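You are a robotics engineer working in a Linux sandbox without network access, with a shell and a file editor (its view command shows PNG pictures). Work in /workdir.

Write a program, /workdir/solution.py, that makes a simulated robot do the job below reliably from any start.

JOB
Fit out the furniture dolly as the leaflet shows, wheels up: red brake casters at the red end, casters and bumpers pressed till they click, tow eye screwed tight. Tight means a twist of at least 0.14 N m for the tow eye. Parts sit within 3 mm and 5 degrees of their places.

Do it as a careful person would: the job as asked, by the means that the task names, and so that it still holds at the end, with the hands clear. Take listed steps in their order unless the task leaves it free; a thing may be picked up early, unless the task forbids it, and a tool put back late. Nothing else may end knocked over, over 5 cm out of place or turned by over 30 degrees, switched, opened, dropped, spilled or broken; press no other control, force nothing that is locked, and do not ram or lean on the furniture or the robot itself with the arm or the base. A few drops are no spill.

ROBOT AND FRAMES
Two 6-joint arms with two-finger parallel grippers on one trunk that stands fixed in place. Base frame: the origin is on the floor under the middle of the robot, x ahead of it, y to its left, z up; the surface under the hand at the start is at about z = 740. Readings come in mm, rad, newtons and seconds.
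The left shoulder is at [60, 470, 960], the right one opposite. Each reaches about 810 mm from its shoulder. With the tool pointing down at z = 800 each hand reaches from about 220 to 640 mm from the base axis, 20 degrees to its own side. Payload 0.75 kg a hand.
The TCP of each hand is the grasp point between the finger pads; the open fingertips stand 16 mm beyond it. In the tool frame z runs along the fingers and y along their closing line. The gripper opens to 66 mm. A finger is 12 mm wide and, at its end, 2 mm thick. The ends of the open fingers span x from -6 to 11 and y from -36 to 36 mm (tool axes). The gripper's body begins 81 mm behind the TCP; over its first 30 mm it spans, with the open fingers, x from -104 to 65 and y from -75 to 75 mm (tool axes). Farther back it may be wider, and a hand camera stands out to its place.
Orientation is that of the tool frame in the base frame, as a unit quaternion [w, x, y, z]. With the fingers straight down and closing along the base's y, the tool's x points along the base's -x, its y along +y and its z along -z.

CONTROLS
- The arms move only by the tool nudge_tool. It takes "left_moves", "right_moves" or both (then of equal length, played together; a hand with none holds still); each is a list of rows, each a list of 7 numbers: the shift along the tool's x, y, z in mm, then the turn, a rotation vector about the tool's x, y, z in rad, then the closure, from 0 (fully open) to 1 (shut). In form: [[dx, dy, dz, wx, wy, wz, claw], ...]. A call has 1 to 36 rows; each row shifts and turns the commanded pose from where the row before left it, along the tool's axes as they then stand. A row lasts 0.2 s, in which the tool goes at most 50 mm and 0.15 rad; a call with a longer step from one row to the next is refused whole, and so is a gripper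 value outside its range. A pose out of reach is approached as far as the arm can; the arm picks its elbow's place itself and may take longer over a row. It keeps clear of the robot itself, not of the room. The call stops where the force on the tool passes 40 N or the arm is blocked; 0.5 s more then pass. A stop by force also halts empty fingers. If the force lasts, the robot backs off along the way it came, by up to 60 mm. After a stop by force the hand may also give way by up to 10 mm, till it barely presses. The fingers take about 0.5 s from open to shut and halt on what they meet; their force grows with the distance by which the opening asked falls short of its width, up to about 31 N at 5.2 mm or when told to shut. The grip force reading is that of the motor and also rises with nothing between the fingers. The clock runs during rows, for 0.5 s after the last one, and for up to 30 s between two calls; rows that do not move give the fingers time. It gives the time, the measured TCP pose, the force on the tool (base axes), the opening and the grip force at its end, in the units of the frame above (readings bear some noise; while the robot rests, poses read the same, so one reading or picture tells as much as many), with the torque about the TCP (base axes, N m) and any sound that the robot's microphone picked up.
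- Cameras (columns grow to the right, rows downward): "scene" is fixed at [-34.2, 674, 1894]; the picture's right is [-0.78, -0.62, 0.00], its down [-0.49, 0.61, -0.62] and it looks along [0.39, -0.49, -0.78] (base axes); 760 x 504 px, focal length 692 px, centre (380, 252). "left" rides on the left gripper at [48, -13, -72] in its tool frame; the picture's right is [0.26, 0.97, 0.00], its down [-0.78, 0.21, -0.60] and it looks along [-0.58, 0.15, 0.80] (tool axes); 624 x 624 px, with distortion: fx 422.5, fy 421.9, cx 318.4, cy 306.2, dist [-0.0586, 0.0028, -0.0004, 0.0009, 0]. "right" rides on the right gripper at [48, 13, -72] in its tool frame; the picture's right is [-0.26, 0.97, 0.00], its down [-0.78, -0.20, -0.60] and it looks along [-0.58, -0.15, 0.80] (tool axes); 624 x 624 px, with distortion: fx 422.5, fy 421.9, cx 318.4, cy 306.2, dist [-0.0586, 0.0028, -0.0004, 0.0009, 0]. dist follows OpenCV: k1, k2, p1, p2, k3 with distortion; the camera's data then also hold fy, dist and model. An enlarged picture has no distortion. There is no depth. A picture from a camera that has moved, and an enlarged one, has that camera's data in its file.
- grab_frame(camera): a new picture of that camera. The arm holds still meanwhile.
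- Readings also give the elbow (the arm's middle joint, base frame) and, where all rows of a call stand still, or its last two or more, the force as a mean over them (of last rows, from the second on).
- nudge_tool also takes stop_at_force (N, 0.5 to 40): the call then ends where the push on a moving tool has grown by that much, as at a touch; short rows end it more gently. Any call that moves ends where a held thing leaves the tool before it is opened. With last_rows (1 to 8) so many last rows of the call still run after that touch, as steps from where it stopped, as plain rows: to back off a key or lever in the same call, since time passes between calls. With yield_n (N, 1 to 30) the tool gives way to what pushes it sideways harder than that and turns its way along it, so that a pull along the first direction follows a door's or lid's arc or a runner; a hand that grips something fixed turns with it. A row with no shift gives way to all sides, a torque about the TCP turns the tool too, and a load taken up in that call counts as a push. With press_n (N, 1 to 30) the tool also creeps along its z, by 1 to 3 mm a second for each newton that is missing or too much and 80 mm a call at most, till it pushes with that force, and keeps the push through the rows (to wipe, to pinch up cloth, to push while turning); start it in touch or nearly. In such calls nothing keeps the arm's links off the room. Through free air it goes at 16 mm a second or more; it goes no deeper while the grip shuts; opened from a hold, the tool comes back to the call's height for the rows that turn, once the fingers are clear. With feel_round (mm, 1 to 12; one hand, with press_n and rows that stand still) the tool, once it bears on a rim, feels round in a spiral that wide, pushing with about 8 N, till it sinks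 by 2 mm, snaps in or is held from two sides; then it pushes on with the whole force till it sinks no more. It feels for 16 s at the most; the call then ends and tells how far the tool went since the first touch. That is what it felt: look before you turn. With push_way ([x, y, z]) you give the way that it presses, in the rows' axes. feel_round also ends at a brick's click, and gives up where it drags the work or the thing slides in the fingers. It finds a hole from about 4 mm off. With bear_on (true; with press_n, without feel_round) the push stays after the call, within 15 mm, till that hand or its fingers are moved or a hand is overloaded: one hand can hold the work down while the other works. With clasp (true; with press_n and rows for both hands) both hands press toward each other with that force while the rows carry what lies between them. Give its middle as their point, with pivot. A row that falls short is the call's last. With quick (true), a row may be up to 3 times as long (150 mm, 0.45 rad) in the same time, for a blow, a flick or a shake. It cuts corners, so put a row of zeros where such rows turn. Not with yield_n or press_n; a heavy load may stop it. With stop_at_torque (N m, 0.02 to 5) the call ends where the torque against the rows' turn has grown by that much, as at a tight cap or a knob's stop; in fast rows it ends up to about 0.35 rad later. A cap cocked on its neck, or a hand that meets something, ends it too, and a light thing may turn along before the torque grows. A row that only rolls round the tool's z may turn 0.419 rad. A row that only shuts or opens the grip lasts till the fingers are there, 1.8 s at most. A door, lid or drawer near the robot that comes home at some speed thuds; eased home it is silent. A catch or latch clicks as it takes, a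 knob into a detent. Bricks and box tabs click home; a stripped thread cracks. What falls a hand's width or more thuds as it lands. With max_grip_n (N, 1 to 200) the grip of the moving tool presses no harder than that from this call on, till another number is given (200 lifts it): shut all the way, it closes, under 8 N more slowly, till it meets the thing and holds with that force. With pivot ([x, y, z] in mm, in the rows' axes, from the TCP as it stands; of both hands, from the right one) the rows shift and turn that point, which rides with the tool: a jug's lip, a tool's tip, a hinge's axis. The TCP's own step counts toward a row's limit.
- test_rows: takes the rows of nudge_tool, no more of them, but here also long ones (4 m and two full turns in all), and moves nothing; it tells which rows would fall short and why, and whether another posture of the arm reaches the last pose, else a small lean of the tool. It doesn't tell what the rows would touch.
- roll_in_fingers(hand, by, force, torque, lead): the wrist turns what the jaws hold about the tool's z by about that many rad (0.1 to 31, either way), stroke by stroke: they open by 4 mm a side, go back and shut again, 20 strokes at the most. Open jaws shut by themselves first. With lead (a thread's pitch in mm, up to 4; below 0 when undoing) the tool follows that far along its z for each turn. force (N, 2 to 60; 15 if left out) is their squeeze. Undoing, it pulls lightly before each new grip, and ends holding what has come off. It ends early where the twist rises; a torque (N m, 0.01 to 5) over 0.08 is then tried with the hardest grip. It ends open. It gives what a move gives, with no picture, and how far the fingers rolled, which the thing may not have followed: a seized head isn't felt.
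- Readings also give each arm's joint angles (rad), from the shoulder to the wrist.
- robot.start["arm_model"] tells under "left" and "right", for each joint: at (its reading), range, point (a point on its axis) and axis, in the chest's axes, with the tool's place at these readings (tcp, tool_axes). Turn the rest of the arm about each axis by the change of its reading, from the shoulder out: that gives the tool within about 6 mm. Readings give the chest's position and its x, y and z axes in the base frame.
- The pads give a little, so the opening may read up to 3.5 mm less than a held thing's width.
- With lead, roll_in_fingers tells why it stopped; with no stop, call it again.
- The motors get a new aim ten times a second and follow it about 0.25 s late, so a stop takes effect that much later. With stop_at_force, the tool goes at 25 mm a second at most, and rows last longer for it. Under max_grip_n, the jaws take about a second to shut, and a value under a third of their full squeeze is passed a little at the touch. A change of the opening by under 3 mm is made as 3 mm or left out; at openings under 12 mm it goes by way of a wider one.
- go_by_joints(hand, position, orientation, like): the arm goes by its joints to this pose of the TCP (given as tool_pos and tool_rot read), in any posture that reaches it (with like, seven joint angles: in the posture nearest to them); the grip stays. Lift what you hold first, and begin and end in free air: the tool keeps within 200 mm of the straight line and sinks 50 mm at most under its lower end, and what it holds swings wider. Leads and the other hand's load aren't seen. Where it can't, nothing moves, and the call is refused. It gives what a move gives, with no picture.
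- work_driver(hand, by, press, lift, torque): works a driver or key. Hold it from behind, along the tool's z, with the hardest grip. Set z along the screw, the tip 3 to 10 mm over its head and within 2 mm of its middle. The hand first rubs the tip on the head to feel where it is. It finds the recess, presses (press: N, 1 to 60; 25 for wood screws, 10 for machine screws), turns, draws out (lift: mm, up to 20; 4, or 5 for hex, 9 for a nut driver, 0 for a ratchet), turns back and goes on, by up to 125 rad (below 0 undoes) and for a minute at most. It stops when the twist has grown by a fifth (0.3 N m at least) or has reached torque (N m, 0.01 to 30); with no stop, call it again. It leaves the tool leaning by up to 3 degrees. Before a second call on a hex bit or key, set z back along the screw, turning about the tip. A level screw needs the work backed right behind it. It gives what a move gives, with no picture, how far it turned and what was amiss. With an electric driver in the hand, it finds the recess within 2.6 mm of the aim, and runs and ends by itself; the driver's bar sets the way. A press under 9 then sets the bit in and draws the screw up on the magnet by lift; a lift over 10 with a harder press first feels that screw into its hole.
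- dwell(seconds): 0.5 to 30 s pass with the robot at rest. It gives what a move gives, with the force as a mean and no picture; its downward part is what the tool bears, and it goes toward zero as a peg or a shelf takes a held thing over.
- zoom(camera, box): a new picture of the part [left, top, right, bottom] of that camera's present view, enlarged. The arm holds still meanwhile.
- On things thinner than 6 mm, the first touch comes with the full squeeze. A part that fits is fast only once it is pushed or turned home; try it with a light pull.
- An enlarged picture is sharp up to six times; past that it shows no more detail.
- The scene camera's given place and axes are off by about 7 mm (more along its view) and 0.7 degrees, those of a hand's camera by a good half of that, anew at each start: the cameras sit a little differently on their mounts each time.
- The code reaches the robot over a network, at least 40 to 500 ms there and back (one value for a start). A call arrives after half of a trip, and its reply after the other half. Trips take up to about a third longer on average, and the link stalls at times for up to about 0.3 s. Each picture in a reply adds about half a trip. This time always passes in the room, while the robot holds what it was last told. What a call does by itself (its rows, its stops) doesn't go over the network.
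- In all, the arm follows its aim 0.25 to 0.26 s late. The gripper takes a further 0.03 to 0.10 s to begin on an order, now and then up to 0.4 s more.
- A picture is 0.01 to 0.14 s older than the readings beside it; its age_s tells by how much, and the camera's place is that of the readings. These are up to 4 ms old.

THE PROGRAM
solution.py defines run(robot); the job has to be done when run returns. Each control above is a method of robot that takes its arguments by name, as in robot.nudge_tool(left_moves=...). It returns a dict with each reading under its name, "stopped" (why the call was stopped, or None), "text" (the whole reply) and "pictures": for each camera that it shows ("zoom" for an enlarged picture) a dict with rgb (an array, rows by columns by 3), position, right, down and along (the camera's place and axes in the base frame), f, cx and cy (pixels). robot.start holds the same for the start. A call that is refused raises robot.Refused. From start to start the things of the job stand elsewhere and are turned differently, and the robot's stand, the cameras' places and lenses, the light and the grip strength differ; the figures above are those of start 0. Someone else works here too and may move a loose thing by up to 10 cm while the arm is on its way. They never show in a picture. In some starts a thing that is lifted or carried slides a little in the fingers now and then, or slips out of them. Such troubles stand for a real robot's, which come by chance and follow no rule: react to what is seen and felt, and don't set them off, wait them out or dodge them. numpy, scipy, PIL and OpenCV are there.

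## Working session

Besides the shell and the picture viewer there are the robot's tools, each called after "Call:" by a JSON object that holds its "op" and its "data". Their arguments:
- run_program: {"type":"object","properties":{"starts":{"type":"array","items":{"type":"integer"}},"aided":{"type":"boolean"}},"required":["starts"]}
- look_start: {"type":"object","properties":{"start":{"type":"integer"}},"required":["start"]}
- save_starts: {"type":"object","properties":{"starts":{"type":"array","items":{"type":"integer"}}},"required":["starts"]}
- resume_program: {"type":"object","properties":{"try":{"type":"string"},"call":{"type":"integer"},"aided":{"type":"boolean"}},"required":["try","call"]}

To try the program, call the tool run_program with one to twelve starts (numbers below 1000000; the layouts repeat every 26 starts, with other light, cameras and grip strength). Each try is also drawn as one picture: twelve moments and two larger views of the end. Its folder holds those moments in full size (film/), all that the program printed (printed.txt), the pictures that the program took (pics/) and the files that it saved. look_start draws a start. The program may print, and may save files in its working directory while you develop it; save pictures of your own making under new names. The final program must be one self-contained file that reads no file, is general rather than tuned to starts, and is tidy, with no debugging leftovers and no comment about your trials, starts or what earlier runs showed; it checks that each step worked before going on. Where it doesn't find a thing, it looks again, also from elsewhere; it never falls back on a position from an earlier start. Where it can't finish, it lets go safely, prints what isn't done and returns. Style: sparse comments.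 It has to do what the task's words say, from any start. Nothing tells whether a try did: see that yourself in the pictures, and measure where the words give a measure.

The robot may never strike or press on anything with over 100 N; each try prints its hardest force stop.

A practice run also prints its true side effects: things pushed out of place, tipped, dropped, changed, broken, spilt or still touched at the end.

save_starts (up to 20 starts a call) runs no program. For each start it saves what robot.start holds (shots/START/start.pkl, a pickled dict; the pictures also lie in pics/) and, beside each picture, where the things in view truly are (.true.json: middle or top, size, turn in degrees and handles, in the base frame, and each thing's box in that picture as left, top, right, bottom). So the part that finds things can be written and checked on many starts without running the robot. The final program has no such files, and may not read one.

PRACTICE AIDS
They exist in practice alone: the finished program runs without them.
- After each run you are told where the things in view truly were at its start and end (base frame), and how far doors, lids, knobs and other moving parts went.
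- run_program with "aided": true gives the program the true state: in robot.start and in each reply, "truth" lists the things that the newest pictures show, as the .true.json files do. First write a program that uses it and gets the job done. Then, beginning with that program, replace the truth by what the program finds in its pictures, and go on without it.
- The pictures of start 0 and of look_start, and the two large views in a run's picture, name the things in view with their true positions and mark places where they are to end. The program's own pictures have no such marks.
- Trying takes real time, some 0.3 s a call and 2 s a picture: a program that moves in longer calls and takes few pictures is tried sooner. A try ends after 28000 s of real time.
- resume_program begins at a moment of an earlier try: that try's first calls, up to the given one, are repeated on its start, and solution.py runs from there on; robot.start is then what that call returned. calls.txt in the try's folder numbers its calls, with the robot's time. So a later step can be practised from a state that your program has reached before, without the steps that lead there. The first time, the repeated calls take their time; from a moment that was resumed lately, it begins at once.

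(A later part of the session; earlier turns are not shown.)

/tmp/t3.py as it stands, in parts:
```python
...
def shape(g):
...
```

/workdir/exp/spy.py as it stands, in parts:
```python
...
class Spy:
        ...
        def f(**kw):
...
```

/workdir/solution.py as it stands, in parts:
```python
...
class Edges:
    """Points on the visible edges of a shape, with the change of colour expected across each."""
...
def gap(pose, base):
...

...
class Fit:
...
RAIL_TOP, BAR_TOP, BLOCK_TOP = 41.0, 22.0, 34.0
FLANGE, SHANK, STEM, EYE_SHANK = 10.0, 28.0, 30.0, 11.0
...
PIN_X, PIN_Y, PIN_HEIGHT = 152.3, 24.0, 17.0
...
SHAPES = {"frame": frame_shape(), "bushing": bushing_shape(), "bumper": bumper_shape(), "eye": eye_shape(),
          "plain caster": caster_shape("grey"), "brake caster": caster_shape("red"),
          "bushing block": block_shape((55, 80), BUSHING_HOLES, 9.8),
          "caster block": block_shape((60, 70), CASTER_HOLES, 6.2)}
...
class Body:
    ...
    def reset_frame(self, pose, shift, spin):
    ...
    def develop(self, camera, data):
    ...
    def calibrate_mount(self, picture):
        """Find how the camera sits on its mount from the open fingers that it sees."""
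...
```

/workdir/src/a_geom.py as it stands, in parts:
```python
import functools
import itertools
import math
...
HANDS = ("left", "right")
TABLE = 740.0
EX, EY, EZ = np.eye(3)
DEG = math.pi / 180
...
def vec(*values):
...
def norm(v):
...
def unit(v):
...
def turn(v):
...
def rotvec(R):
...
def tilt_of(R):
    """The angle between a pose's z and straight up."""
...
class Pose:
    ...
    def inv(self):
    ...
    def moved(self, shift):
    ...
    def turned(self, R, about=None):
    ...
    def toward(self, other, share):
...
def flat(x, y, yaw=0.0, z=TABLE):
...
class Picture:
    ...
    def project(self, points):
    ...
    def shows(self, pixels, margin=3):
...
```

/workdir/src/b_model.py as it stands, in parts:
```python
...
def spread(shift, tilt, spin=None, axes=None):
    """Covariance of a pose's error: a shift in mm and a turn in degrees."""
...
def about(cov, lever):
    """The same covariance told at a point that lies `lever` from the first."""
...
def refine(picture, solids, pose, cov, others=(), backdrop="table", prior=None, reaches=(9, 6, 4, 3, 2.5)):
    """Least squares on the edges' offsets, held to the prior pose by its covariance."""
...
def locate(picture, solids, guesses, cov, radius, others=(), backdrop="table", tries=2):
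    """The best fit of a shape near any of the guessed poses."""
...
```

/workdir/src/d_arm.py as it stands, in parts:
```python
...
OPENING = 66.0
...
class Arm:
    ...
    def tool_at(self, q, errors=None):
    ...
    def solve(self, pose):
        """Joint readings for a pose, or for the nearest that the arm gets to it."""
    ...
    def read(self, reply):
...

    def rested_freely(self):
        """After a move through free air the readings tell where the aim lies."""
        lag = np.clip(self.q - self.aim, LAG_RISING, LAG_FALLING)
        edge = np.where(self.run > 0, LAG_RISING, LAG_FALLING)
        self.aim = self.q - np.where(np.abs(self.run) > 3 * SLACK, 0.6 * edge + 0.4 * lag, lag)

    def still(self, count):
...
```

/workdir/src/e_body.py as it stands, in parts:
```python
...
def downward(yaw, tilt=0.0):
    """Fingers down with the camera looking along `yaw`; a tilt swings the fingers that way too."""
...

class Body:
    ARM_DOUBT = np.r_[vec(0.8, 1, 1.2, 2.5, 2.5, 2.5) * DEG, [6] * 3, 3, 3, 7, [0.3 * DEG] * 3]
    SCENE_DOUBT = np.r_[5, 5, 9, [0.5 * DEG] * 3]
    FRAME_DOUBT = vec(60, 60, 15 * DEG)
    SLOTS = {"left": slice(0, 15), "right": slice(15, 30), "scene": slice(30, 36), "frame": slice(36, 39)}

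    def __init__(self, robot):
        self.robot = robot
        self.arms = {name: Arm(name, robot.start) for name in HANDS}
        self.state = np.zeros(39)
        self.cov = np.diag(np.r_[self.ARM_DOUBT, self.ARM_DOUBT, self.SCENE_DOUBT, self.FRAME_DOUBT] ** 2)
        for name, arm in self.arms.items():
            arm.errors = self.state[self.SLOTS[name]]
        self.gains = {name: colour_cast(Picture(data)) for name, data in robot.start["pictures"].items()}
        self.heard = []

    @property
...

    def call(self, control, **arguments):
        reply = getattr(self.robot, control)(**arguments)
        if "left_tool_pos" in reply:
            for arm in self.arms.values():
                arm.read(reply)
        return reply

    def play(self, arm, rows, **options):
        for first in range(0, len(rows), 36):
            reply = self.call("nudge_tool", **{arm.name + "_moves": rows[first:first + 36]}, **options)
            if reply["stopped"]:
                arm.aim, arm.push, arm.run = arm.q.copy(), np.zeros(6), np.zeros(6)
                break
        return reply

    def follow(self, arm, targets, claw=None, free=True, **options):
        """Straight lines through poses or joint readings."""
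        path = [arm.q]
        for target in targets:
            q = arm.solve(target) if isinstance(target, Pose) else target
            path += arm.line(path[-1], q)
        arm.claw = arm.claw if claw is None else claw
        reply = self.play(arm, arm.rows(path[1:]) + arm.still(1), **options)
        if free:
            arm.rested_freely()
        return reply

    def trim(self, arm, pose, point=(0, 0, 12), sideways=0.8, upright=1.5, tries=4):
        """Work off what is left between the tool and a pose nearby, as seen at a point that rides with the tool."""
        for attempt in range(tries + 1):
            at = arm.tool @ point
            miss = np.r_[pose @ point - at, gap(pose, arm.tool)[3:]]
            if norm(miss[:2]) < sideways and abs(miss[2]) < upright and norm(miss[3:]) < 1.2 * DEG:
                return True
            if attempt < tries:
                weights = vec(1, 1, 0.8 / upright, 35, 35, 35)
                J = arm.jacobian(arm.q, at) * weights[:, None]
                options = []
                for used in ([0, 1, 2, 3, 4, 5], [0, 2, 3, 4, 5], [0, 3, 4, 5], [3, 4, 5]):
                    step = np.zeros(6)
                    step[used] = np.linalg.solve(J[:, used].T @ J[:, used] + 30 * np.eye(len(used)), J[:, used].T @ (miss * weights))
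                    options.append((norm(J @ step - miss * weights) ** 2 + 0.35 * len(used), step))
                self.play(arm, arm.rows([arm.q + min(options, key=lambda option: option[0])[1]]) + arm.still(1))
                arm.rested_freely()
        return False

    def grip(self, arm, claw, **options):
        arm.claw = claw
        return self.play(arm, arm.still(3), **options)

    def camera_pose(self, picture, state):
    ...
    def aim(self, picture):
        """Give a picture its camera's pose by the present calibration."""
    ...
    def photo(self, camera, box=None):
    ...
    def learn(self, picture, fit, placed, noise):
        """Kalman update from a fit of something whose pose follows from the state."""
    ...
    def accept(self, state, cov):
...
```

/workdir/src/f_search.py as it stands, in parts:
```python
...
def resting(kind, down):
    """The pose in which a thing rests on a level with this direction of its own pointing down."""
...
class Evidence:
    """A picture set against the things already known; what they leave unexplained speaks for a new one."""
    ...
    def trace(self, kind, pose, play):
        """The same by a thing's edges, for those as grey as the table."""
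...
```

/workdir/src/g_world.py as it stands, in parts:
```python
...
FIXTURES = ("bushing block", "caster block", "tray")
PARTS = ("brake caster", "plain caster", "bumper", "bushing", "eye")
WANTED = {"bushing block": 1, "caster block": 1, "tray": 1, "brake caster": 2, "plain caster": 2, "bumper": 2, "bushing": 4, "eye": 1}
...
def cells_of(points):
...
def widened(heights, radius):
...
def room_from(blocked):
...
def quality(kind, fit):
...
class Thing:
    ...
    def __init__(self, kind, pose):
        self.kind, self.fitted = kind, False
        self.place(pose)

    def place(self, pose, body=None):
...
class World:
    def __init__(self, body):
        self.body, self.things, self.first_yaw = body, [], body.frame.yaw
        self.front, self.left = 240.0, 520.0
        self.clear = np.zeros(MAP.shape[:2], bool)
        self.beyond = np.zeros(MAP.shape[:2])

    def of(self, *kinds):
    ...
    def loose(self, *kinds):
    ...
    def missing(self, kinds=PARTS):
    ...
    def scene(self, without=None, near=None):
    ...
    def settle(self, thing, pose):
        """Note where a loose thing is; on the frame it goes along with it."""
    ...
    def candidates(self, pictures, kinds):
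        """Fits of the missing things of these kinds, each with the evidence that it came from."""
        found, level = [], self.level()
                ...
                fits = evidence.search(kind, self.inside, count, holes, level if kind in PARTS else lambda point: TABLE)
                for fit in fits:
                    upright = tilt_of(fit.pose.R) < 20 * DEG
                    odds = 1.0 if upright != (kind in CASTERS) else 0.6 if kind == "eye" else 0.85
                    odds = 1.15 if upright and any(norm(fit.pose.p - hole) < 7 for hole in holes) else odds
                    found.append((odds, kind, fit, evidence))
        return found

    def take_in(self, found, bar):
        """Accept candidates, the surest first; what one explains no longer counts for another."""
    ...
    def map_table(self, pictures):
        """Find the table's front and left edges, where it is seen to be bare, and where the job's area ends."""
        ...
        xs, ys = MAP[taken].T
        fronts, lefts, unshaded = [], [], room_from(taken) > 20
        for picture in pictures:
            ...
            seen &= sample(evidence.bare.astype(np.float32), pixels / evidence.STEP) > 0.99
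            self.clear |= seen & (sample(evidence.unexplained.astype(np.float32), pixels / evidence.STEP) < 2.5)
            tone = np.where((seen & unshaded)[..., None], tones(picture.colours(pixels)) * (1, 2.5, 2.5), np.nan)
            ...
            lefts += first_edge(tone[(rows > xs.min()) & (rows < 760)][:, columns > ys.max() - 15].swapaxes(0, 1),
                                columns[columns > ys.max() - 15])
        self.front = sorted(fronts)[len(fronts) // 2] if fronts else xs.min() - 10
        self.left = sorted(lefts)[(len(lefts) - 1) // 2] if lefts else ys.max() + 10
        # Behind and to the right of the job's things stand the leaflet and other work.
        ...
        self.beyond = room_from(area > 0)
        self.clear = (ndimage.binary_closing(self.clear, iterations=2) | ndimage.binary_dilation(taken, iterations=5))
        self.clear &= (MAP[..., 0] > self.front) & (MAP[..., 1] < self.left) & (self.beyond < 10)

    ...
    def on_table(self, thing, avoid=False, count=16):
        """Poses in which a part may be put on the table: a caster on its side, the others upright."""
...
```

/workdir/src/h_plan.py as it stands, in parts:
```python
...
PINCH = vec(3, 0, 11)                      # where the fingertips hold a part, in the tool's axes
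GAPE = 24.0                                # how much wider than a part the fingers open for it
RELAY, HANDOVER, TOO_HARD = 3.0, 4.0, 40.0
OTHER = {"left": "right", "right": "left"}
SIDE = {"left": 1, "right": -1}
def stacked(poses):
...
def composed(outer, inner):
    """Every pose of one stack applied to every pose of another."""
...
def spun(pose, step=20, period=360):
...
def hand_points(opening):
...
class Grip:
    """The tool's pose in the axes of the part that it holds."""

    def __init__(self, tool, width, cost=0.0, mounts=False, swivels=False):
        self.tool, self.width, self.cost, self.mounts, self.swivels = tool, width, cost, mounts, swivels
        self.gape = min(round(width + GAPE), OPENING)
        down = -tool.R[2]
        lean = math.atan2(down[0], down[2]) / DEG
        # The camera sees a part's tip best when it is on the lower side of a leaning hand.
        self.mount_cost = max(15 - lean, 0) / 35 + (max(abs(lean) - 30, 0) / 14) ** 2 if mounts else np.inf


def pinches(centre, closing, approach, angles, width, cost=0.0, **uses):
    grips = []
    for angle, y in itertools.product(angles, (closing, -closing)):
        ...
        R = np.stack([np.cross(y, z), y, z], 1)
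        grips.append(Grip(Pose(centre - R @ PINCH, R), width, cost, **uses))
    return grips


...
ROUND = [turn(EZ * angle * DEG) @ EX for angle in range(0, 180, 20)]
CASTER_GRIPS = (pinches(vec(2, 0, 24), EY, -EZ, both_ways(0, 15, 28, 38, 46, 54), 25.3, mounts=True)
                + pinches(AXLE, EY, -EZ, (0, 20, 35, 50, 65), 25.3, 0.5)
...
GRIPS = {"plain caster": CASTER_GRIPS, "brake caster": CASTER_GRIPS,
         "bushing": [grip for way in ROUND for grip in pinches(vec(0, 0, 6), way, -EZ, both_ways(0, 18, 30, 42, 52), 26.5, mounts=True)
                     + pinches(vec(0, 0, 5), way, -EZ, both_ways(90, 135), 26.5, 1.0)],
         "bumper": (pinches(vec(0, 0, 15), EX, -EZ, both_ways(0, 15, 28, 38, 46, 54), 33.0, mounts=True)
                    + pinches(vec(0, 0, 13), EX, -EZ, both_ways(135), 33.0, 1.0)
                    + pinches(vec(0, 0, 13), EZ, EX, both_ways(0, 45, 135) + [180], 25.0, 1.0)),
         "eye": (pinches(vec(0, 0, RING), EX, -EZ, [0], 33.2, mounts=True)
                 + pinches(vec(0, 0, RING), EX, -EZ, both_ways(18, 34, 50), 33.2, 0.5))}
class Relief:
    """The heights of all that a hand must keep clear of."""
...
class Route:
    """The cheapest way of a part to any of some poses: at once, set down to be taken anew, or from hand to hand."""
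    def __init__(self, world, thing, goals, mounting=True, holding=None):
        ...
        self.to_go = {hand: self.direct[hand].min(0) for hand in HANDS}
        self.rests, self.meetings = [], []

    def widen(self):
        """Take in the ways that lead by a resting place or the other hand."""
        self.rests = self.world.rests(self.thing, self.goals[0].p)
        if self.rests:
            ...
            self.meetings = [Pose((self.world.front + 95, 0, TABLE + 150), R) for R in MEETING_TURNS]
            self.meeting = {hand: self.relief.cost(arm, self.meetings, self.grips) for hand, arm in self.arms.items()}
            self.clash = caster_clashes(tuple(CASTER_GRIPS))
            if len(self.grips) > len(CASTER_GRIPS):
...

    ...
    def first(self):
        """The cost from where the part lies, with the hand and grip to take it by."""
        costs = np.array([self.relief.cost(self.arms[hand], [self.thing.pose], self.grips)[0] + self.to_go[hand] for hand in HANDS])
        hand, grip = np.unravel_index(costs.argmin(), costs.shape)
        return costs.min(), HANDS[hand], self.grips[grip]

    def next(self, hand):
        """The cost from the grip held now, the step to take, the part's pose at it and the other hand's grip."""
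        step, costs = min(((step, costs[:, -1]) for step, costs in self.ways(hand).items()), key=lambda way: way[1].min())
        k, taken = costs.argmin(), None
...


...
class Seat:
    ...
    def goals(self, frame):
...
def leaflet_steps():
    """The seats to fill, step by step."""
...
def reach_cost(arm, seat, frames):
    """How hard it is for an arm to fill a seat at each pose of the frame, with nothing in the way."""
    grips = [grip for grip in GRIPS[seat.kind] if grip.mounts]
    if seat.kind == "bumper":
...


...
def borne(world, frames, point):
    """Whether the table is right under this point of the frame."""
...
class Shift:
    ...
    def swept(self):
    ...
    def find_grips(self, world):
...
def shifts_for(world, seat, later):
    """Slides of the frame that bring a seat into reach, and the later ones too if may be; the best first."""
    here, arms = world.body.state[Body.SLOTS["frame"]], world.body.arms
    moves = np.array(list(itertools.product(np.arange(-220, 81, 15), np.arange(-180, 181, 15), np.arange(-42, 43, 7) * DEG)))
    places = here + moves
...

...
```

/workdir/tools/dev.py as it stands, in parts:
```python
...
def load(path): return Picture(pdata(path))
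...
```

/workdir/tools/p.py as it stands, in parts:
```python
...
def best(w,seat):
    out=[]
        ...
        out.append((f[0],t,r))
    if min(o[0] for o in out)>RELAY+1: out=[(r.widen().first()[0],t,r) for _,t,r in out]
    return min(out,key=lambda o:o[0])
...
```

```bash
cd /workdir; grep -h "stopped in\|stopped" runs/*/printed.txt | sed 's/.*stopped/stopped/' | cut -c1-220 | sort | uniq -c | sort -rn | head -5
python3 - <<'E'
p='/workdir/src/h_plan.py'; s=open(p).read()
s=s.replace('''    def __init__(self, tool, width, cost=0.0, mounts=False, swivels=False):
        self.tool, self.width, self.cost, self.mounts, self.swivels = tool, width, cost, mounts, swivels
        self.gape = min(round(width + GAPE), OPENING)
        down = -tool.R[2]
        lean = math.atan2(down[0], down[2]) / DEG
        # The camera sees a part's tip best when it is on the lower side of a leaning hand.
        self.mount_cost = max(15 - lean, 0) / 35 + (max(abs(lean) - 30, 0) / 14) ** 2 if mounts else np.inf


def pinches(centre, closing, approach, angles, width, cost=0.0, **uses):
''','''    def __init__(self, tool, width, cost=0.0, mounts=0, swivels=False, gape=None):
        """`mounts` is the greatest lean of the hand, in degrees, at which this grip may fit the part."""
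        self.tool, self.width, self.cost, self.mounts, self.swivels = tool, width, cost, mounts, swivels
        self.gape = gape or min(round(width + GAPE), OPENING)
        lean = math.atan2(-tool.R[2, 0], -tool.R[2, 2]) / DEG
        # The camera sees a part's tip best when it is on the lower side of a leaning hand.
        self.mount_cost = max(15 - lean, 0) / 35 + (max(abs(lean) - 30, 0) / 14) ** 2 if abs(lean) < mounts else np.inf

    def slid(self, tool):
        return Grip(tool, self.width, self.cost, self.mounts, self.swivels, self.gape)

    def narrowed(self):
        return Grip(self.tool, self.width, self.cost + 1.5, self.mounts, self.swivels, round(self.width + 11))


def pinches(centre, closing, approach, angles, width, cost=0.0, pinch=PINCH, **uses):
''')
s=s.replace("Pose(centre - R @ PINCH, R)","Pose(centre - R @ pinch, R)")
s=s.replace('[0], 33.2, mounts=True)','[0], 33.2, pinch=vec(0.5, 0, 9.5), mounts=9)').replace("mounts=True","mounts=62")
s=s.replace('''        costs = np.array([self.relief.cost(self.arms[hand], [self.thing.pose], self.grips)[0] + self.to_go[hand] for hand in HANDS])
        hand, grip = np.unravel_index(costs.argmin(), costs.shape)
        return costs.min(), HANDS[hand], self.grips[grip]
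''','''        grips = self.grips + [grip.narrowed() for grip in self.grips]
        costs = np.array([self.relief.cost(self.arms[hand], [self.thing.pose], grips)[0] + np.tile(self.to_go[hand], 2) for hand in HANDS])
        for hand, tool in self.thing.failed:
            costs[HANDS.index(hand)] += [2.5 * (norm(rotvec(tool.T @ self.thing.pose.R @ grip.tool.R)) < 0.3) for grip in grips]
        hand, grip = np.unravel_index(costs.argmin(), costs.shape)
        return costs.min(), HANDS[hand], grips[grip]
''')
s=s.replace('''            self.meeting = {hand: self.relief.cost(arm, self.meetings, self.grips) for hand, arm in self.arms.items()}
''','''            pointing = composed(stacked(self.meetings), stacked([grip.tool for grip in self.grips]))[0][..., 1, 2]
            self.meeting = {hand: self.relief.cost(arm, self.meetings, self.grips) + 8 * np.maximum(SIDE[hand] * pointing + 0.2, 0)
                            for hand, arm in self.arms.items()}
''')
s=s.replace('''    def widen(self):
        """Take in the ways that lead by a resting place or the other hand."""
''','''    def widen(self, cost):
        """Take in the ways by a resting place or the other hand, unless the direct one is cheap enough."""
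        if cost < RELAY:
            return self
''')
s=s.replace('''        self.rests, self.meetings = [], []

''','''        self.rests, self.meetings = [], []

''')
s=s.replace("grips = [grip for grip in GRIPS[seat.kind] if grip.mounts]","grips = [grip for grip in GRIPS[seat.kind] if np.isfinite(grip.mount_cost)]")
s=s.replace('''        """The cost from where the part lies, with the hand and grip to take it by."""
''','''        """The cost from where the part lies, with the hand and grip to take it by."""
        return self.widen(self.taking()[0]).taking()

    def taking(self):
''')
s=s.replace('''        step, costs = min(((step, costs[:, -1])''','''        self.widen(self.direct[hand][:, -1].min())
        step, costs = min(((step, costs[:, -1])''')
s=s.replace("        if cost < RELAY:\n","        if cost < RELAY or self.rests or self.meetings:\n")
s=s.replace("moves = np.array(list(itertools.product(np.arange(-220, 81, 15),","moves = np.array(list(itertools.product(np.arange(-225, 81, 15),")
open(p,'w').write(s)

p='/workdir/src/g_world.py'; s=open(p).read()
s=s.replace('''        self.kind, self.fitted = kind, False
''','''        self.kind, self.fitted, self.failed = kind, False, []
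''')
s=s.replace('''        self.front, self.left = 240.0, 520.0
''','''        self.front, self.left, self.refuted = 240.0, 520.0, []
''')
s=s.replace('''                for fit in fits:
                    upright''','''                for fit in fits:
                    if norm(fit.pose.p - picture.pose.p) > 400 and any(kind == k and norm(fit.pose.p - p) < 20 for k, p in self.refuted):
                        continue
                    upright''')
open(p,'w').write(s)

p='/workdir/src/e_body.py'; s=open(p).read()
a=s.index("    def call(self, control"); b=s.index("    def trim(self")
s=s[:a]+'''    def call(self, control, **arguments):
        reply = getattr(self.robot, control)(**arguments)
        if "left_tool_pos" in reply:
            for arm in self.arms.values():
                arm.read(reply)
        self.clicks += "snap" in str(reply.get("heard"))
        return reply

    def play(self, moves, **options):
        """Play rows for one arm or both; gives the reason if they were stopped."""
        count = max(map(len, moves.values()))
        for first in range(0, count, 36):
            rows = {arm.name + "_moves": (rows + arm.still(count - len(rows)))[first:first + 36] for arm, rows in moves.items()}
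            stopped = self.call("nudge_tool", **rows, **options)["stopped"]
            if stopped:
                for arm in moves:
                    arm.aim, arm.push, arm.run = arm.q.copy(), np.zeros(6), np.zeros(6)
                return stopped

    def follow(self, routes):
        """Lead arms in straight lines through poses, pausing at the corners."""
        moves = {}
        for arm, poses in routes.items():
            path = [arm.q]
            for pose in poses:
                line = arm.line(path[-1], arm.solve(pose))
                path += line + line[-1:]
            moves[arm] = arm.rows(path[1:])
        stopped = self.play(moves)
        if stopped:
            raise Trouble(stopped)
        for arm in routes:
            arm.rested_freely()

'''+s[b:]
s=s.replace("self.play(arm, arm.rows([arm.q + min(options, key=lambda option: option[0])[1]]) + arm.still(1))",
            "self.play({arm: arm.rows([arm.q + min(options, key=lambda option: option[0])[1]]) + arm.still(1)})")
s=s.replace('''    def grip(self, arm, claw, **options):
        arm.claw = claw
        return self.play(arm, arm.still(3), **options)
''','''    def grip(self, opening, *arms):
        """Take the push off and set the fingers; an opening of 0 grips."""
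        moves = {}
        for arm in arms:
            moves[arm] = arm.rows([arm.q] * 3) if arm.push.any() else []
            arm.claw = max(1 - opening / OPENING, 0)
            moves[arm] += arm.still(3)
        self.play(moves)
''')
s=s.replace("        self.heard = []\n","        self.clicks = 0\n")
s=s.replace('''class Body:
''','''class Trouble(Exception):
    """A step did not go as it should."""


class Body:
''')
s=s.replace('''    def call(self, control''','''    def doubt_frame(self, shift, spin):
        slot = self.SLOTS["frame"]
        self.cov[slot, slot] += np.diag(vec(shift, shift, spin * DEG) ** 2)

    def call(self, control''')
open(p,'w').write(s)
E
cat > src/i_eyes.py <<'E'


# ---------------------------------------------------------------- moving about and looking

WAIT = {hand: Pose((290, 440 * side, 960), downward(0)) for hand, side in SIDE.items()}
PARK = {hand: Pose((236, 618 * side, 1000), downward(40 * DEG * side)) for hand, side in SIDE.items()}
GOOD_SCORE = {"eye": 0.42, "plain caster": 0.52, "brake caster": 0.52, "caster block": 0.5, "tray": 0.5}


def good(kind, fit):
    return fit.score > GOOD_SCORE.get(kind, 0.6) and fit.count > 20


class Looker:
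    """Takes the hands about over the table and keeps what is known of it up to date."""

    def __init__(self, robot):
        self.body = Body(robot)
        self.arms, self.world = self.body.arms, World(self.body)
        self.loads = {}                    # for a hand that holds a part: the part and the grip

    def carried(self, hand):
        return self.loads[hand][0] if hand in self.loads else None

    def way_to(self, arm, goal):
        """Poses that lead up, across and down to a goal, clear of the table's things and the other hand."""
        points = np.concatenate(hand_points(OPENING))
        if arm.name in self.loads:
            thing, grip = self.loads[arm.name]
            points = np.concatenate([points, grip.tool.inv() @ LOOKS[thing.kind].corners[::5]])
        start, other = arm.tool, self.arms[OTHER[arm.name]].tool.p
        level = max(start.p[2], goal.p[2])
        ends = [Pose((*pose.p[:2], level), pose.R) for pose in (start, goal)]
        beside = [pose.moved(EY * SIDE[arm.name] * 100 * (norm(pose.p - other) < 300)) for pose in ends]
        near = norm(goal.p - start.p) < 45 and norm(rotvec(start.R.T @ goal.R)) < 0.3
        if near:
            return [goal]
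        heights = widened(self.world.heights(self.carried(arm.name)), 21)
        path = [arm.tool_at(q) for q in arm.line(*map(arm.solve, beside))] + ends + beside
        cloud = np.concatenate([pose @ points for pose in path])
        rise = np.clip((heights[cells_of(cloud)] + 16 - cloud[:, 2]).max(), 0, 140)
        way = [start]
        for pose in [pose.moved(EZ * rise) for pose in (ends[0], *beside, ends[1])]:
            way += [pose] * bool(norm(gap(pose, way[-1]) * (1, 1, 1, 100, 100, 100)) > 6)
        return way[1:] + [goal]

    def travel(self, arm, goal, opening=None):
        if opening is not None:
            arm.claw = 1 - opening / OPENING
        self.body.follow({arm: self.way_to(arm, goal)})

    def send(self, places, hands=HANDS):
        routes = {self.arms[hand]: self.way_to(self.arms[hand], places[hand]) for hand in hands
                  if norm(self.arms[hand].tool.p - places[hand].p) > 40}
        if routes:
            self.body.follow(routes)

    def make_room_for(self, arm):
        other = self.arms[OTHER[arm.name]]
        if other.tool.p[1] * SIDE[other.name] < 400:
            self.send(WAIT, [other.name])

    def overlook(self, arm, point, distance=200, like=None):
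        """A picture of a point from above, by whichever attitude of the hand is easiest."""
        like, mount = arm.tool.R if like is None else like, arm.mount()
        sight = mount.p + distance * mount.R @ unit(vec(0, -0.16, 1))
        attitudes = [downward(yaw * DEG, tilt * DEG) for yaw in range(0, 360, 15) for tilt in (-30, -15, 0, 15, 30)]
        views = [Grip(Pose(-R @ sight, R), OPENING, norm(rotvec(R.T @ like)) / 2 + max((R @ unit(sight - mount.p))[2] + 0.85, 0) * 5)
                 for R in attitudes]
        cost = Relief(self.world.heights() + 18).cost(arm, [Pose(point)], views, lift=0)[0]
        if not np.isfinite(cost.min()):
            if distance > 400:
                raise Trouble("a place is out of sight")
            return self.overlook(arm, point, distance + 60, like)
        self.make_room_for(arm)
        self.travel(arm, Pose(point) @ views[cost.argmin()].tool, OPENING)
        return self.body.photo(arm.name)

    def nearer_arm(self, point):
        return min(self.arms.values(), key=lambda arm: norm(point - arm.shoulder))

    def surroundings(self, picture, without=None):
        """What may hide or back a thing in a picture: the things on the table and those in the hands."""
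        held = {thing: (SHAPES[thing.kind], (picture.tool if hand == picture.camera else self.arms[hand].tool) @ grip.tool.inv())
                for hand, (thing, grip) in self.loads.items()}
        things = [(thing, held.get(thing) or (SHAPES[thing.kind], thing.pose)) for thing in self.world.things if thing is not without]
        return [shape for _, shape in things if picture.camera == "scene" or norm(shape[1].p - picture.pose.p) < 450]

    def see_frame(self, picture, shift=4.0, tilt=1.0):
        """Learn from the frame in a picture; gives its pose as that picture shows it, or None."""
        body, others = self.body, self.surroundings(picture)
        frame, doubt = body.frame, np.sqrt(np.diag(body.cov)[Body.SLOTS["frame"]])
        cov = about(spread(shift, tilt), frame.p - picture.pose.p) + spread((doubt[0], doubt[1], 0), 0, doubt[2] / DEG)
        distance = (picture.pose.p[2] - TABLE - RAIL_TOP) * 1.2
        radius = np.clip(picture.f[0] * (1.5 * (shift + doubt[0]) / distance + tilt * DEG), 20, 90)
        spins = (0, -1, 1) if tilt > 2 or doubt[2] > 1.5 * DEG else (0,)
        guesses = [frame.turned(turn(EZ * spin * max(doubt[2], 3 * DEG))) for spin in spins]
        fit = locate(picture, SHAPES["frame"], guesses, cov, radius, others, tries=1 + len(spins))
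        fit = refine(picture, SHAPES["frame"], fit.pose, cov, others, prior=frame, reaches=(4, 3, 2.5))
        if fit.score < 0.42 or fit.count < 45:
            return None
        noise = about(spread(0.5, 0.15), frame.p - picture.pose.p) if picture.camera != "scene" else spread(0.5, 0.15)
        for _ in range(2):
            state, cov, surprise = body.learn(picture, fit, lambda state: flat(*state[Body.SLOTS["frame"]]), noise)
            if surprise < 30:
                break
            body.doubt_frame(6, 2)
        seen = picture.pose.inv() @ fit.pose
        body.accept(state, cov)
        body.aim(picture)
        return picture.pose @ seen

    def see(self, picture, thing, play, pose=None, cov=None):
        """The fit of a thing within `play` mm of where it is expected."""
        pose = pose or thing.pose
        radius = np.clip(picture.f[0] * play / norm(pose.p - picture.pose.p), 12, 70)
        spins = (0,) if play < 10 or thing.kind == "bushing" else (0, -12, 12)
        guesses = [pose.turned(turn(EZ * spin * DEG), pose @ LOOKS[thing.kind].patch) for spin in spins]
        cov = spread((play / 2, play / 2, 2), 0.5 if thing.kind in FIXTURES else 2.5, 7) if cov is None else cov
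        return locate(picture, SHAPES[thing.kind], guesses, cov, radius, [self.world.scene()[0]] + self.surroundings(picture, thing))

    def review(self, picture, sought=None):
        """Refit the loose things that a hand's picture shows; a sought one that isn't there is looked for anew."""
        world = self.world
        for thing in world.loose(*FIXTURES, *PARTS):
            in_view = picture.shows(picture.project(thing.middle), 35) and norm(thing.middle - picture.pose.p) < 340
            if thing is sought or in_view:
                fit = self.see(picture, thing, 16)
                if good(thing.kind, fit):
                    world.settle(thing, fit.pose)
                # A part on its side looks much alike in several poses, so all of them are tried.
                if thing is sought and (not good(thing.kind, fit) or tilt_of(thing.pose.R) > 30 * DEG and fit.score < 0.8):
                    self.seek_again(picture, thing, fit)

    def seek_again(self, picture, thing, fit):
        world = self.world
        world.things.remove(thing)
        found = [find for find in world.candidates([picture], [thing.kind]) if find[2].score > fit.score]
        world.take_in(found, 0.6)
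        if thing.kind not in world.missing([thing.kind]) or any(new.kind == thing.kind and new.fresh for new in world.things[-1:]):
            pass

    def check_load(self, arm, picture):
        """Fit the held part in the fingers; tells whether it has slid much."""
        thing, grip = self.loads[arm.name]
        if arm.opening < grip.width - 4.5:
            raise Trouble(f"the {thing.kind} has slipped")
        expected, pinch = picture.tool @ grip.tool.inv(), picture.tool @ PINCH
        free = 20 if grip.swivels else 1.5
        best = Fit(expected)
        for shift, pitch, pitches in ((2, 4, (0,)), (5, 8, (0, -14, 14, -28, 28))):
            cov = about(spread((shift, 0.5, shift), (free, pitch, free), axes=picture.tool.R), expected.p - pinch)
            guesses = [expected.turned(turn(picture.tool.R[:, 1] * angle * DEG), pinch) for angle in pitches]
            fit = locate(picture, SHAPES[thing.kind], guesses, cov, 11 * shift, backdrop=None, tries=1 + len(pitches) // 2)
            best = fit if fit.score > best.score + 0.05 else best
            if best.score > GOOD_SCORE.get(thing.kind, 0.6) + 0.15:
                break
        if best.score < 0.3:
            return False
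        self.loads[arm.name] = thing, grip.slid(best.pose.inv() @ picture.tool)
        change = gap(best.pose, expected)
        return norm(change[:3]) > 7 or norm(change[3:]) > 10 * DEG
E
```

```text
      1 stopped': None, 't': 0.0, 'left_tool_pos': [301.3, 186.4, 1078.5], 'left_tool_rot': [-0.002, 0.0, 1.0, 0.004], 'left_contact_force': [0.3, 0.3, -1.2], 'left_torque': [0.01, 0.01, 0.0], 'left_grip_width': 65.9, 'left_grip
      1 stopped', 'text', 't', 'left_tool_pos', 'left_tool_rot', 'left_contact_force', 'left_torque', 'left_grip_width', 'left_grip_force', 'left_joint angles', 'left_elbow', 'right_tool_pos', 'right_tool_rot', 'right_contact_fo
      1 stopped in row 4 (left hand): the force on the tool passed its limit at 41 N (the readings are from after the stop); the commanded pose is now the measured one
      1 stopped in row 3 (left hand): the torque grew by the amount asked; the commanded pose is now the measured one
      1 stopped in row 10 (left hand): the held thing left the tool; the commanded pose is now the measured one
```

```bash
cd /workdir; grep -n "box\|tile" exp/e7.py | head -5; python3 - <<'E'
p='/workdir/src/i_eyes.py'; s=open(p).read()
a=s.index("    def review(self"); b=s.index("    def check_load")
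s=s[:a]+'''    def review(self, picture):
        """Refit the loose things that a hand's picture shows."""
        for thing in self.world.loose(*FIXTURES, *PARTS):
            in_view = picture.shows(picture.project(thing.middle), 35) and norm(thing.middle - picture.pose.p) < 340
            if in_view and thing not in map(self.carried, HANDS):
                fit = self.see(picture, thing, 14)
                if good(thing.kind, fit):
                    self.world.settle(thing, fit.pose)

    def confirm(self, picture, thing):
        """Make sure of where a part lies. One that is not there, nor close by, counts as missing from now on."""
        world, best = self.world, self.see(picture, thing, 18)
        # A part on its side looks much alike in several poses, so all of them are tried.
        if not good(thing.kind, best) or tilt_of(thing.pose.R) > 30 * DEG and best.score < 0.85:
            world.things.remove(thing)
            for odds, _, fit, _ in world.candidates([picture], [thing.kind]):
                close = norm(fit.pose.p - thing.pose.p) < (60 if good(thing.kind, best) else 200)
                if close and odds * quality(thing.kind, fit) > 0.5 and fit.score > best.score + 0.03:
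                    best = fit
            if not good(thing.kind, best):
                world.refuted.append((thing.kind, thing.pose.p))
                self.last_seen = thing.middle
                raise Trouble(f"the {thing.kind} is not where it was")
            world.things.append(thing)
        world.settle(thing, best.pose)

    def gather(self, pictures, pool):
        """Find missing things in pictures, the plainest kinds first; weak finds stay in the pool."""
        for kinds in (FIXTURES, ("brake caster", "bumper", "bushing"), ("plain caster", "eye")):
            pool += self.world.candidates(pictures, kinds if kinds is not FIXTURES or self.surveying else ())
            self.world.take_in(pool, 0.7)
        pool[:] = [find for find in pool if quality(find[1], find[2]) > 0.25 and self.world.missing([find[1]])]
        for picture in pictures:
            picture.blurs.clear()

    def scene_views(self):
        """The scene camera's whole picture, then enlarged ones of the table's right, middle and left."""
        self.send(PARK)
        pictures = [self.body.photo("scene")]
        for ys in ((-480, -140), (-170, 170), (140, 480)):
            pixels = pictures[0].project(np.array(list(itertools.product((250, 730), ys, (TABLE, TABLE + 60)))))
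            low, high = np.maximum(pixels.min(0), 0), np.minimum(pixels.max(0), pictures[0].size)
            if (high - low).min() > 30:
                pictures.append(self.body.photo("scene", (*low, *high)))
        return pictures

    def find_frame(self, pictures):
        for picture in pictures:
            fits = Evidence(picture, []).search("frame", self.world.inside, 2)
            fit = max(fits, key=lambda fit: fit.rank, default=None)
            if fit and quality("frame", fit) > 0.55:
                self.body.reset_frame(fit.pose, 15, 1.5)
                for view in [view for view in pictures if view.shows(view.project(fit.pose.p), 40)][-1:]:
                    self.body.aim(view)
                    self.see_frame(view, 3, 0.3)
                return True
        return False

    def sweep(self, first=()):
        """Pictures by the hands' cameras: of some places first, then of the whole table."""
        grid = [vec(x, y, TABLE) for y in (-300, -150, 0, 150, 300, 440, -440) for x in (360, 510, 660)]
        side = np.mean([-1 if kind in CASTERS else 1 for kind in self.world.missing()] or [0])
        for point in [*first, *sorted(grid, key=lambda point: abs(point[1] - 280 * side))]:
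            with contextlib.suppress(Trouble):
                yield self.overlook(self.nearer_arm(point), point, 270)

    def search(self, kind, pool=None):
        """Look for missing parts until one of this kind is loose, or without a kind until all are found."""
        world = self.world

        def wanting():
            return world.missing([kind] if kind else PARTS)

        if pool is None and wanting():
            pool = []
            if self.last_seen is not None:
                self.gather([next(self.sweep([self.last_seen]))], pool)
            if wanting():
                self.gather(self.scene_views()[1:], pool)
        if wanting():
            pool.sort(key=lambda find: -quality(find[1], find[2]))
            hints = []
            for _, _, fit, _ in pool:
                hints += [fit.pose.p] * all(norm(fit.pose.p - hint) > 60 for hint in hints)
            for picture in self.sweep(hints[:4]):
                self.review(picture)
                self.gather([picture], pool)
                world.take_in([find for find in pool if find[3].picture is picture], 0.6)
                if not wanting():
                    break
            world.take_in(pool, 0.45)

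    def survey(self):
        """Find the frame, calibrate the arms and cameras by it, and find all the other things."""
        body, world = self.body, self.world
        unsure = [hand for hand in HANDS if body.calibrate_mount(body.develop(hand, body.robot.start["pictures"][hand])).score < 0.4]
        views = self.scene_views()
        if not self.find_frame(views) and not any(self.find_frame([picture]) for picture in self.sweep()):
            raise Trouble("the frame is nowhere to be seen")
        world.first_yaw, near = body.frame.yaw, []
        for hand, side in SIDE.items():
            arm, seen = self.arms[hand], 0
            for k, (x, y, z, yaw, tilt) in enumerate(CALIBRATION_VIEWS):
                if seen < 3:
                    self.make_room_for(arm)
                    self.travel(arm, Pose((x, y * side, z), downward(yaw * side * DEG, tilt * DEG)))
                    if hand in unsure and body.calibrate_mount(body.photo(hand)).score > 0.4:
                        unsure.remove(hand)
                    near.append(body.photo(hand))
                    seen += self.see_frame(near[-1], *((10, 4) if seen < 2 else (6, 2.5))) is not None
                    near[-1].blurs.clear()
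        for picture in views + near:
            body.aim(picture)
        pool = []
        world.take_in(world.candidates(views[:1], FIXTURES), 0.7)
        self.gather(views[1:], pool)
        for picture in near:
            self.review(picture)
            self.gather([picture] * bool(world.missing()), pool)
        world.map_table(views + near)
        if world.missing():
            self.search(None, pool)
            world.map_table(views + near)
        self.surveying = False

'''+s[b:]
s=s.replace('''        self.loads = {}                    # for a hand that holds a part: the part and the grip
''','''        self.loads = {}                    # for a hand that holds a part: the part and the grip
        self.last_seen, self.surveying = None, True
''')
s=s.replace('''GOOD_SCORE =''','''CALIBRATION_VIEWS = [(380, 120, 930, -20, 0), (500, 130, 900, -130, 0), (370, 0, 900, 50, 12),
                     (400, 60, 960, 0, 15), (430, 200, 940, -70, 0), (350, -40, 940, -20, 20)]
GOOD_SCORE =''')
s=s.replace("tilt * DEG), 20, 90)","tilt * DEG), 20, 110)")
s=s.replace("        near = norm(goal.p - start.p) < 45 and norm(rotvec(start.R.T @ goal.R)) < 0.3\n        if near:\n","        if norm(goal.p - start.p) < 30 and norm(rotvec(start.R.T @ goal.R)) < 0.2:\n")
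open(p,'w').write(s)
p='/workdir/src/a_geom.py'; s=open(p).read()
s=s.replace("import functools\n","import contextlib\nimport functools\n"); open(p,'w').write(s)
p='/workdir/src/g_world.py'; s=open(p).read()
s=s.replace("        self.clear = (ndimage.binary_closing(self.clear, iterations=2) |","        self.clear = (ndimage.binary_closing(clear, iterations=2) |")
s=s.replace("            self.clear |= seen &","            clear |= seen &")
s=s.replace("fronts, lefts, unshaded = [], [], room_from(taken) > 20","fronts, lefts, unshaded, clear = [], [], room_from(taken) > 20, np.zeros_like(taken)")
s=s.replace("""                                columns[columns > ys.max() - 15])
""","""                                columns[columns > ys.max() - 15])
            picture.blurs.clear()
""")
open(p,'w').write(s)
p='/workdir/src/d_arm.py'; s=open(p).read()
s=s.replace('''    def rested_freely(self):''','''    def twist(self, angle):
        """A row that turns the aim about the tool's z, whether or not the tool has followed so far."""
        self.aim[5] += angle * self.signs[5]
        return [[0.0] * 5 + [angle, float(self.claw)]]

    @property
    def roll(self):
        return self.q[5] * self.signs[5]

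    def rolled(self, angle):
        """Joint readings, a row apart, for a turn about the tool's z."""
        return [self.q + np.eye(6)[5] * self.signs[5] * part for part in np.linspace(0, angle, 1 + math.ceil(abs(angle) / 0.14))[1:]]

    def rested_freely(self):''')
open(p,'w').write(s)
E
cat > src/j_hands.py <<'E'


# ---------------------------------------------------------------- taking, placing, pressing and screwing

# How far a part enters its seat, and how far its leading end lies below its origin.
ENTRY = {"bumper": PIN_HEIGHT, "bushing": SHANK, "eye": EYE_SHANK, "plain caster": STEM, "brake caster": STEM}
TIP = {**ENTRY, "bumper": 0.0}
DITHER = [(0, 0), (0, 0), (1.6, 0), (-1.6, 0), (0, 1.6), (0, -1.6), (0, 0)]
PRESSES = (11, 17, 22, 27, 32)             # N, one after the other until the part clicks
TIGHT = 0.42                               # N m as read, the joint's friction included
PITCH = 1.25


class Slid(Exception):
    """The part has moved in the fingers so far that its way has to be planned anew."""


class Fitter(Looker):
    def take(self, thing, goals, mounting):
        """Pick a part up by the hand and grip that suit where it is going."""
        body, world = self.body, self.world
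        cost, hand, grip = Route(world, thing, goals(), mounting).first()
        arm = self.arms[hand] if np.isfinite(cost) else self.nearer_arm(thing.middle)
        picture = self.overlook(arm, thing.middle, like=(thing.pose @ grip.tool).R)
        self.review(picture)
        self.confirm(picture, thing)
        cost, hand, grip = Route(world, thing, goals(), mounting).first()
        if not np.isfinite(cost):
            raise Trouble(f"the {thing.kind} cannot be reached")
        arm = self.arms[hand]
        self.make_room_for(arm)
        target = thing.pose @ grip.tool
        self.travel_for(arm, thing, target.moved(EZ * 16), OPENING if grip.gape > grip.width + 15 and self.roomy(arm, thing, grip) else grip.gape)
        fit = self.see(body.photo(hand), thing, 9)
        thing.failed.append((hand, target.R))
        if not good(thing.kind, fit):
            body.follow({arm: [arm.tool.moved(EZ * 40)]})
            raise Trouble(f"the {thing.kind} is not between the fingers")
        world.settle(thing, fit.pose)
        target = thing.pose @ grip.tool
        arm.claw = 1 - grip.gape / OPENING
        body.follow({arm: [target.moved(EZ * 10), target]})
        body.trim(arm, target, PINCH, sideways=1.3)
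        body.grip(0, arm)
        if abs(arm.opening - grip.width) > 3.5:
            body.grip(grip.gape, arm)
            body.follow({arm: [arm.tool.moved(EZ * 50)]})
            raise Trouble(f"the {thing.kind} was not gripped well")
        self.loads[hand] = thing, grip
        upright = tilt_of(thing.pose.R) < 20 * DEG
        body.follow({arm: [arm.tool.moved(EZ * (ENTRY[thing.kind] + 14 if upright else 35))]})
        self.check_load(arm, body.photo(hand))
        thing.failed.pop()

    def roomy(self, arm, thing, grip):
        wide = Grip(grip.tool, OPENING)
        relief = Relief(self.world.heights(thing))
        return np.diff(relief.cost(arm, [thing.pose.moved(EZ * 14)], [grip, wide])[0])[0] + grip.cost < 0.1

    def travel_for(self, arm, thing, goal, opening):
        """Come down on a part from above it."""
        arm.claw = 1 - opening / OPENING
        self.body.follow({arm: self.way_to(arm, goal.moved(EZ * 25)) + [goal]})

    def let_go(self, arm, pose):
        thing, grip = self.loads.pop(arm.name)
        self.body.grip(grip.gape, arm)
        self.world.settle(thing, pose)
        self.body.follow({arm: [arm.tool.moved(EZ * 30 - arm.tool.R[:, 2] * 18)]})

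    def hold_at(self, arm, pose):
        """The tool's pose that has the held part at this pose."""
        return pose @ self.loads[arm.name][1].tool

    def held_pose(self, arm):
        return arm.tool @ self.loads[arm.name][1].tool.inv()

    def lower(self, arm, goal, height, force=0.0):
        """Push the held part down toward a height over its goal; gives the height that it got to."""
        part = self.held_pose(arm)
        steps = np.linspace(part.p[2] - goal.p[2], height, 2 + int(abs(part.p[2] - goal.p[2] - height) / 5))[1:]
        path = [arm.solve(self.hold_at(arm, goal.moved(EZ * step))) for step in steps]
        stopped = self.body.play({arm: arm.rows(path, -EZ * force, part.p) + arm.still(2)})
        if stopped and "left the tool" in stopped:
            raise Trouble(stopped)
        return self.held_pose(arm).p[2] - goal.p[2]

    def line_up(self, arm, goal, height, offset=(0, 0)):
        """Bring the held part over a hole in the frame or a block by looking at both; gives the goal as seen."""
        body, thing = self.body, self.carried(arm.name)
        block = next((block for block in self.world.of(*FIXTURES[:2]) if norm((block.pose.p - goal.p)[:2]) < 75), None)
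        local = (block.pose if block else body.frame).inv() @ goal
        for attempt in range(4):
            picture = body.photo(arm.name)
            if self.check_load(arm, picture):
                raise Slid
            if block:
                fit = self.see(picture, block, 8)
                base = fit.pose if fit.score > 0.35 else None
                block.place(base or block.pose)
            else:
                body.doubt_frame(0.6, 0.15)
                base = self.see_frame(picture) or self.see_frame(picture, 12, 2.5)
            if base is None and attempt == 0:
                raise Trouble("the place for a part is not where it was")
            goal = flat(*(base @ local.p)[:2], (base @ local).yaw, (base @ local.p)[2]) if base else goal
            want = self.hold_at(arm, goal.moved((*offset, height)))
            tip = self.loads[arm.name][1].tool.inv() @ (-EZ * TIP[thing.kind])
            miss = want @ tip - arm.tool @ tip
            if attempt and norm(miss[:2]) < 0.9 and abs(miss[2]) < 2.5:
                break
            if norm(miss) > 5:
                body.follow({arm: [want]})
            body.trim(arm, want, tip, sideways=0.6, upright=1.5, tries=5)
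        return goal

    def enter(self, arm, goal):
        """Start the held part into its hole; gives the goal as last seen."""
        kind = self.carried(arm.name).kind
        entry = ENTRY[kind]
        self.travel(arm, self.hold_at(arm, goal.moved(EZ * (entry + 11))))
        for offset in DITHER:
            goal = self.line_up(arm, goal, entry + 3, offset)
            aimed = goal.moved((*offset, 0))
            if self.lower(arm, aimed, entry - 7, 1) < entry - 4 or self.lower(arm, aimed, entry - 7, 4) < entry - 4:
                return goal
            self.body.follow({arm: [self.hold_at(arm, goal.moved(EZ * (entry + 8)))]})
        raise Trouble(f"the {kind} does not go into its hole")

    def stand_in(self, arm, goal):
        """Leave the held part standing in a hole."""
        kind = self.carried(arm.name).kind
        if kind == "eye" and self.world.body.frame.inv() @ goal.p @ EZ > BLOCK_TOP + 3:
            self.travel(arm, self.hold_at(arm, goal.moved(EZ * 22)))
            goal = self.line_up(arm, goal, 14)
            self.lower(arm, goal, 0)
        else:
            goal = self.enter(arm, goal)
            if self.lower(arm, goal, 2) > 5:
                self.lower(arm, goal, 2, 5)
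        self.let_go(arm, goal)
        return goal

    def set_down(self, arm, pose):
        """Leave the held part at a resting place."""
        thing = self.carried(arm.name)
        if (pose @ LOOKS[thing.kind].corners)[:, 2].min() > TABLE + 1.5:
            self.stand_in(arm, pose)
            return
        self.travel(arm, self.hold_at(arm, pose.moved(EZ * 14)))
        if self.check_load(arm, self.body.photo(arm.name)):
            raise Slid
        self.body.trim(arm, self.hold_at(arm, pose.moved(EZ * 8)), sideways=3, upright=3)
        self.lower(arm, pose, -1, 1)
        self.let_go(arm, pose)

    def sits(self, arm, thing, seat):
        """How far above its seat a part is seen to sit; None if it is not there, or not straight."""
        picture = self.body.photo(arm.name)
        frame = self.see_frame(picture) or self.body.frame
        pose = flat(*(frame @ seat.point)[:2], thing.pose.yaw, (frame @ seat.point)[2])
        fits = [self.see(picture, thing, 3, pose.moved(EZ * rise), spread((0.7, 0.7, 4), 1.5, 6)) for rise in (0, 8, 16)]
        fit = max(fits, key=lambda fit: fit.score)
        if fit.score > GOOD_SCORE.get(thing.kind, 0.6) - 0.1 and tilt_of(fit.pose.R) < 6 * DEG and norm((fit.pose.p - pose.p)[:2]) < 3.5:
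            return fit.pose.p[2] - pose.p[2]

    def drop_in(self, arm, goal, seat):
        thing = self.carried(arm.name)
        self.stand_in(arm, goal)
        for _ in range(3):
            height = self.sits(arm, thing, seat)
            if height is None or height < 2.5:
                break
            self.push_down(arm, thing, vec(0, 0, FLANGE + height), 12)
        return height is not None and height < 2.5

    def push_down(self, arm, thing, top, force):
        """Press on top of a part with the shut fingers, the hand leaning as it does."""
        R = arm.tool.R
        target = Pose(thing.pose @ top + unit(R[:, 1]) * 10 * (thing.kind == "bushing") - R @ vec(3, 0, 16), R)
        self.body.grip(0, arm)
        self.body.follow({arm: [target.moved(EZ * 15), target.moved(EZ * 3)]})
        self.body.play({arm: arm.rows([arm.solve(target.moved(-EZ * 3))], -EZ * force) + arm.still(3)})
        arm.claw = 0.0
        self.body.follow({arm: [target.moved(EZ * 30 - R[:, 2] * 18)]})

    def press_home(self, arm, goal, seat):
        thing, clicks = self.carried(arm.name), self.body.clicks
        goal = self.enter(arm, goal)
        height = self.lower(arm, goal, 1, 4)
        for force in PRESSES:
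            if self.body.clicks > clicks or height < -7:
                break
            height = self.lower(arm, goal, max(height - 2, 0) if height > 3 else height - 0.5, force)
        self.let_go(arm, goal)
        height = self.sits(arm, thing, seat)
        return self.body.clicks > clicks and (height is None or height < 4)

    def screw_in(self, arm, goal, seat):
        """Start the eye by its rim, then turn it by its faces, half a turn at a time, until it is tight."""
        body, thing = self.body, self.carried(arm.name)
        goal = min(spun(goal, 5), key=lambda pose: abs(arm.solve(self.hold_at(arm, pose))[5] * arm.signs[5] + 2.7))
        self.travel(arm, self.hold_at(arm, goal.moved(EZ * 22)))
        for offset in DITHER:
            goal = self.line_up(arm, goal, EYE_SHANK + 2.5, offset)
            aimed = goal.moved((*offset, 0))
            self.lower(arm, aimed, EYE_SHANK - 4, 2)
            body.play({arm: arm.rows(arm.rolled(1.2), -EZ * 3) + arm.still(1)})
            if self.held_pose(arm).p[2] - goal.p[2] < EYE_SHANK - 1.8:
                break
            body.follow({arm: [arm.tool.moved(EZ * 10), self.hold_at(arm, goal.moved(EZ * 18))]})
        else:
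            raise Trouble("the eye does not go into the insert")
        for _ in range(2):
            body.play({arm: arm.rows(arm.rolled(2.15), -EZ * 3) + arm.still(1)})
        yaw = self.held_pose(arm).yaw
        del self.loads[arm.name]
        body.grip(58, arm)
        self.world.settle(thing, flat(*goal.p[:2], yaw, goal.p[2] + 7))
        seat.started = thing
        return self.tighten(arm, thing, seat)

    def tighten(self, arm, thing, seat):
        body = self.body
        for _ in range(5):
            views = [flat(*thing.pose.p) @ Pose(R=downward(thing.pose.yaw + k * math.pi)) for k in range(2)]
        return True

    def hand_over(self, giver, pose, taken):
        body, taker = self.body, self.arms[OTHER[giver.name]]
        thing, given = self.loads[giver.name]
        self.make_room_for(giver)
        self.travel(giver, self.hold_at(giver, pose))
        if self.check_load(giver, body.photo(giver.name)):
            raise Slid
        target = self.held_pose(giver) @ taken.tool
        way = target.R[:, 2]
        self.travel(taker, target.moved(-way * 95 + EY * SIDE[taker.name] * 40), OPENING)
        seen = self.held_pose(giver)
        for back, play in ((55, 14), (18, 7)):
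            body.follow({taker: [(seen @ taken.tool).moved(-way * back)]})
            picture = body.photo(taker.name)
            fit = locate(picture, SHAPES[thing.kind], [seen], spread(play / 2, 3), play * 3.5, backdrop=None)
            if fit.score < 0.35:
                body.follow({taker: [target.moved(-way * 95)]})
                raise Trouble(f"the {thing.kind} is not seen in the other hand")
            seen, taker.claw = fit.pose, 1 - taken.gape / OPENING
        target = seen @ taken.tool
        body.follow({taker: [target]})
        body.trim(taker, target, PINCH, sideways=1.3)
        body.grip(0, taker)
        leaving = giver if abs(taker.opening - taken.width) < 3.5 else taker
        if leaving is giver:
            self.loads = {taker.name: (thing, taken)}
        body.grip((given if leaving is giver else taken).gape, leaving)
        back = leaving.tool.moved(-leaving.tool.R[:, 2] * 70)
        body.follow({leaving: [back, back.moved(EY * SIDE[leaving.name] * 50 + EZ * 20)]})
        self.send(WAIT, [leaving.name])
        if leaving is taker:
            raise Trouble(f"the {thing.kind} was not gripped well")
        self.check_load(taker, body.photo(taker.name))

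    def slide_frame(self, shift):
        """Take the frame by its rails with both hands and draw it along the table."""
        body, arms, start = self.body, list(self.arms.values()), self.body.frame
        self.make_room_for(arms[0])
        for arm in arms:
            tool = shift.grips[arm.name].tool
            self.travel(arm, (body.frame @ tool).moved(EZ * 40), OPENING)
            frame = self.see_frame(body.photo(arm.name)) or self.see_frame(body.photo(arm.name), 12, 2.5)
            if frame is None:
                raise Trouble("the frame is not where it was")
            body.follow({arm: [(frame @ tool).moved(EZ * 20)]})
            body.trim(arm, (frame @ tool).moved(EZ * 18), PINCH, sideways=1.2, upright=3)
            body.follow({arm: [frame @ tool]})
            body.trim(arm, frame @ tool, PINCH, sideways=2.5, upright=2.5)
        body.grip(0, *arms)
        if all(abs(arm.opening - 54) < 4 for arm in arms):
            holds = {arm: start.inv() @ arm.tool for arm in arms}
            path = [a.toward(b, share) for a, b in zip(shift.path, shift.path[1:]) for share in (0.25, 0.5, 0.75, 1)]
            body.play({arm: arm.rows([arm.solve(frame @ holds[arm]) for frame in path]) + arm.still(2) for arm in arms})
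            ends = {arm: path[-1] @ holds[arm] for arm in arms}
            body.play({arm: arm.rows([arm.solve(ends[arm].moved((ends[arm].p - arm.tool.p) * (1, 1, 0)))]) + arm.still(2) for arm in arms})
            body.play({arm: arm.rows([arm.solve(ends[arm])]) + arm.still(1) for arm in arms})
            body.reset_frame(path[-1].moved(np.mean([arm.tool.p - ends[arm].p for arm in arms], 0)), 7, 3)
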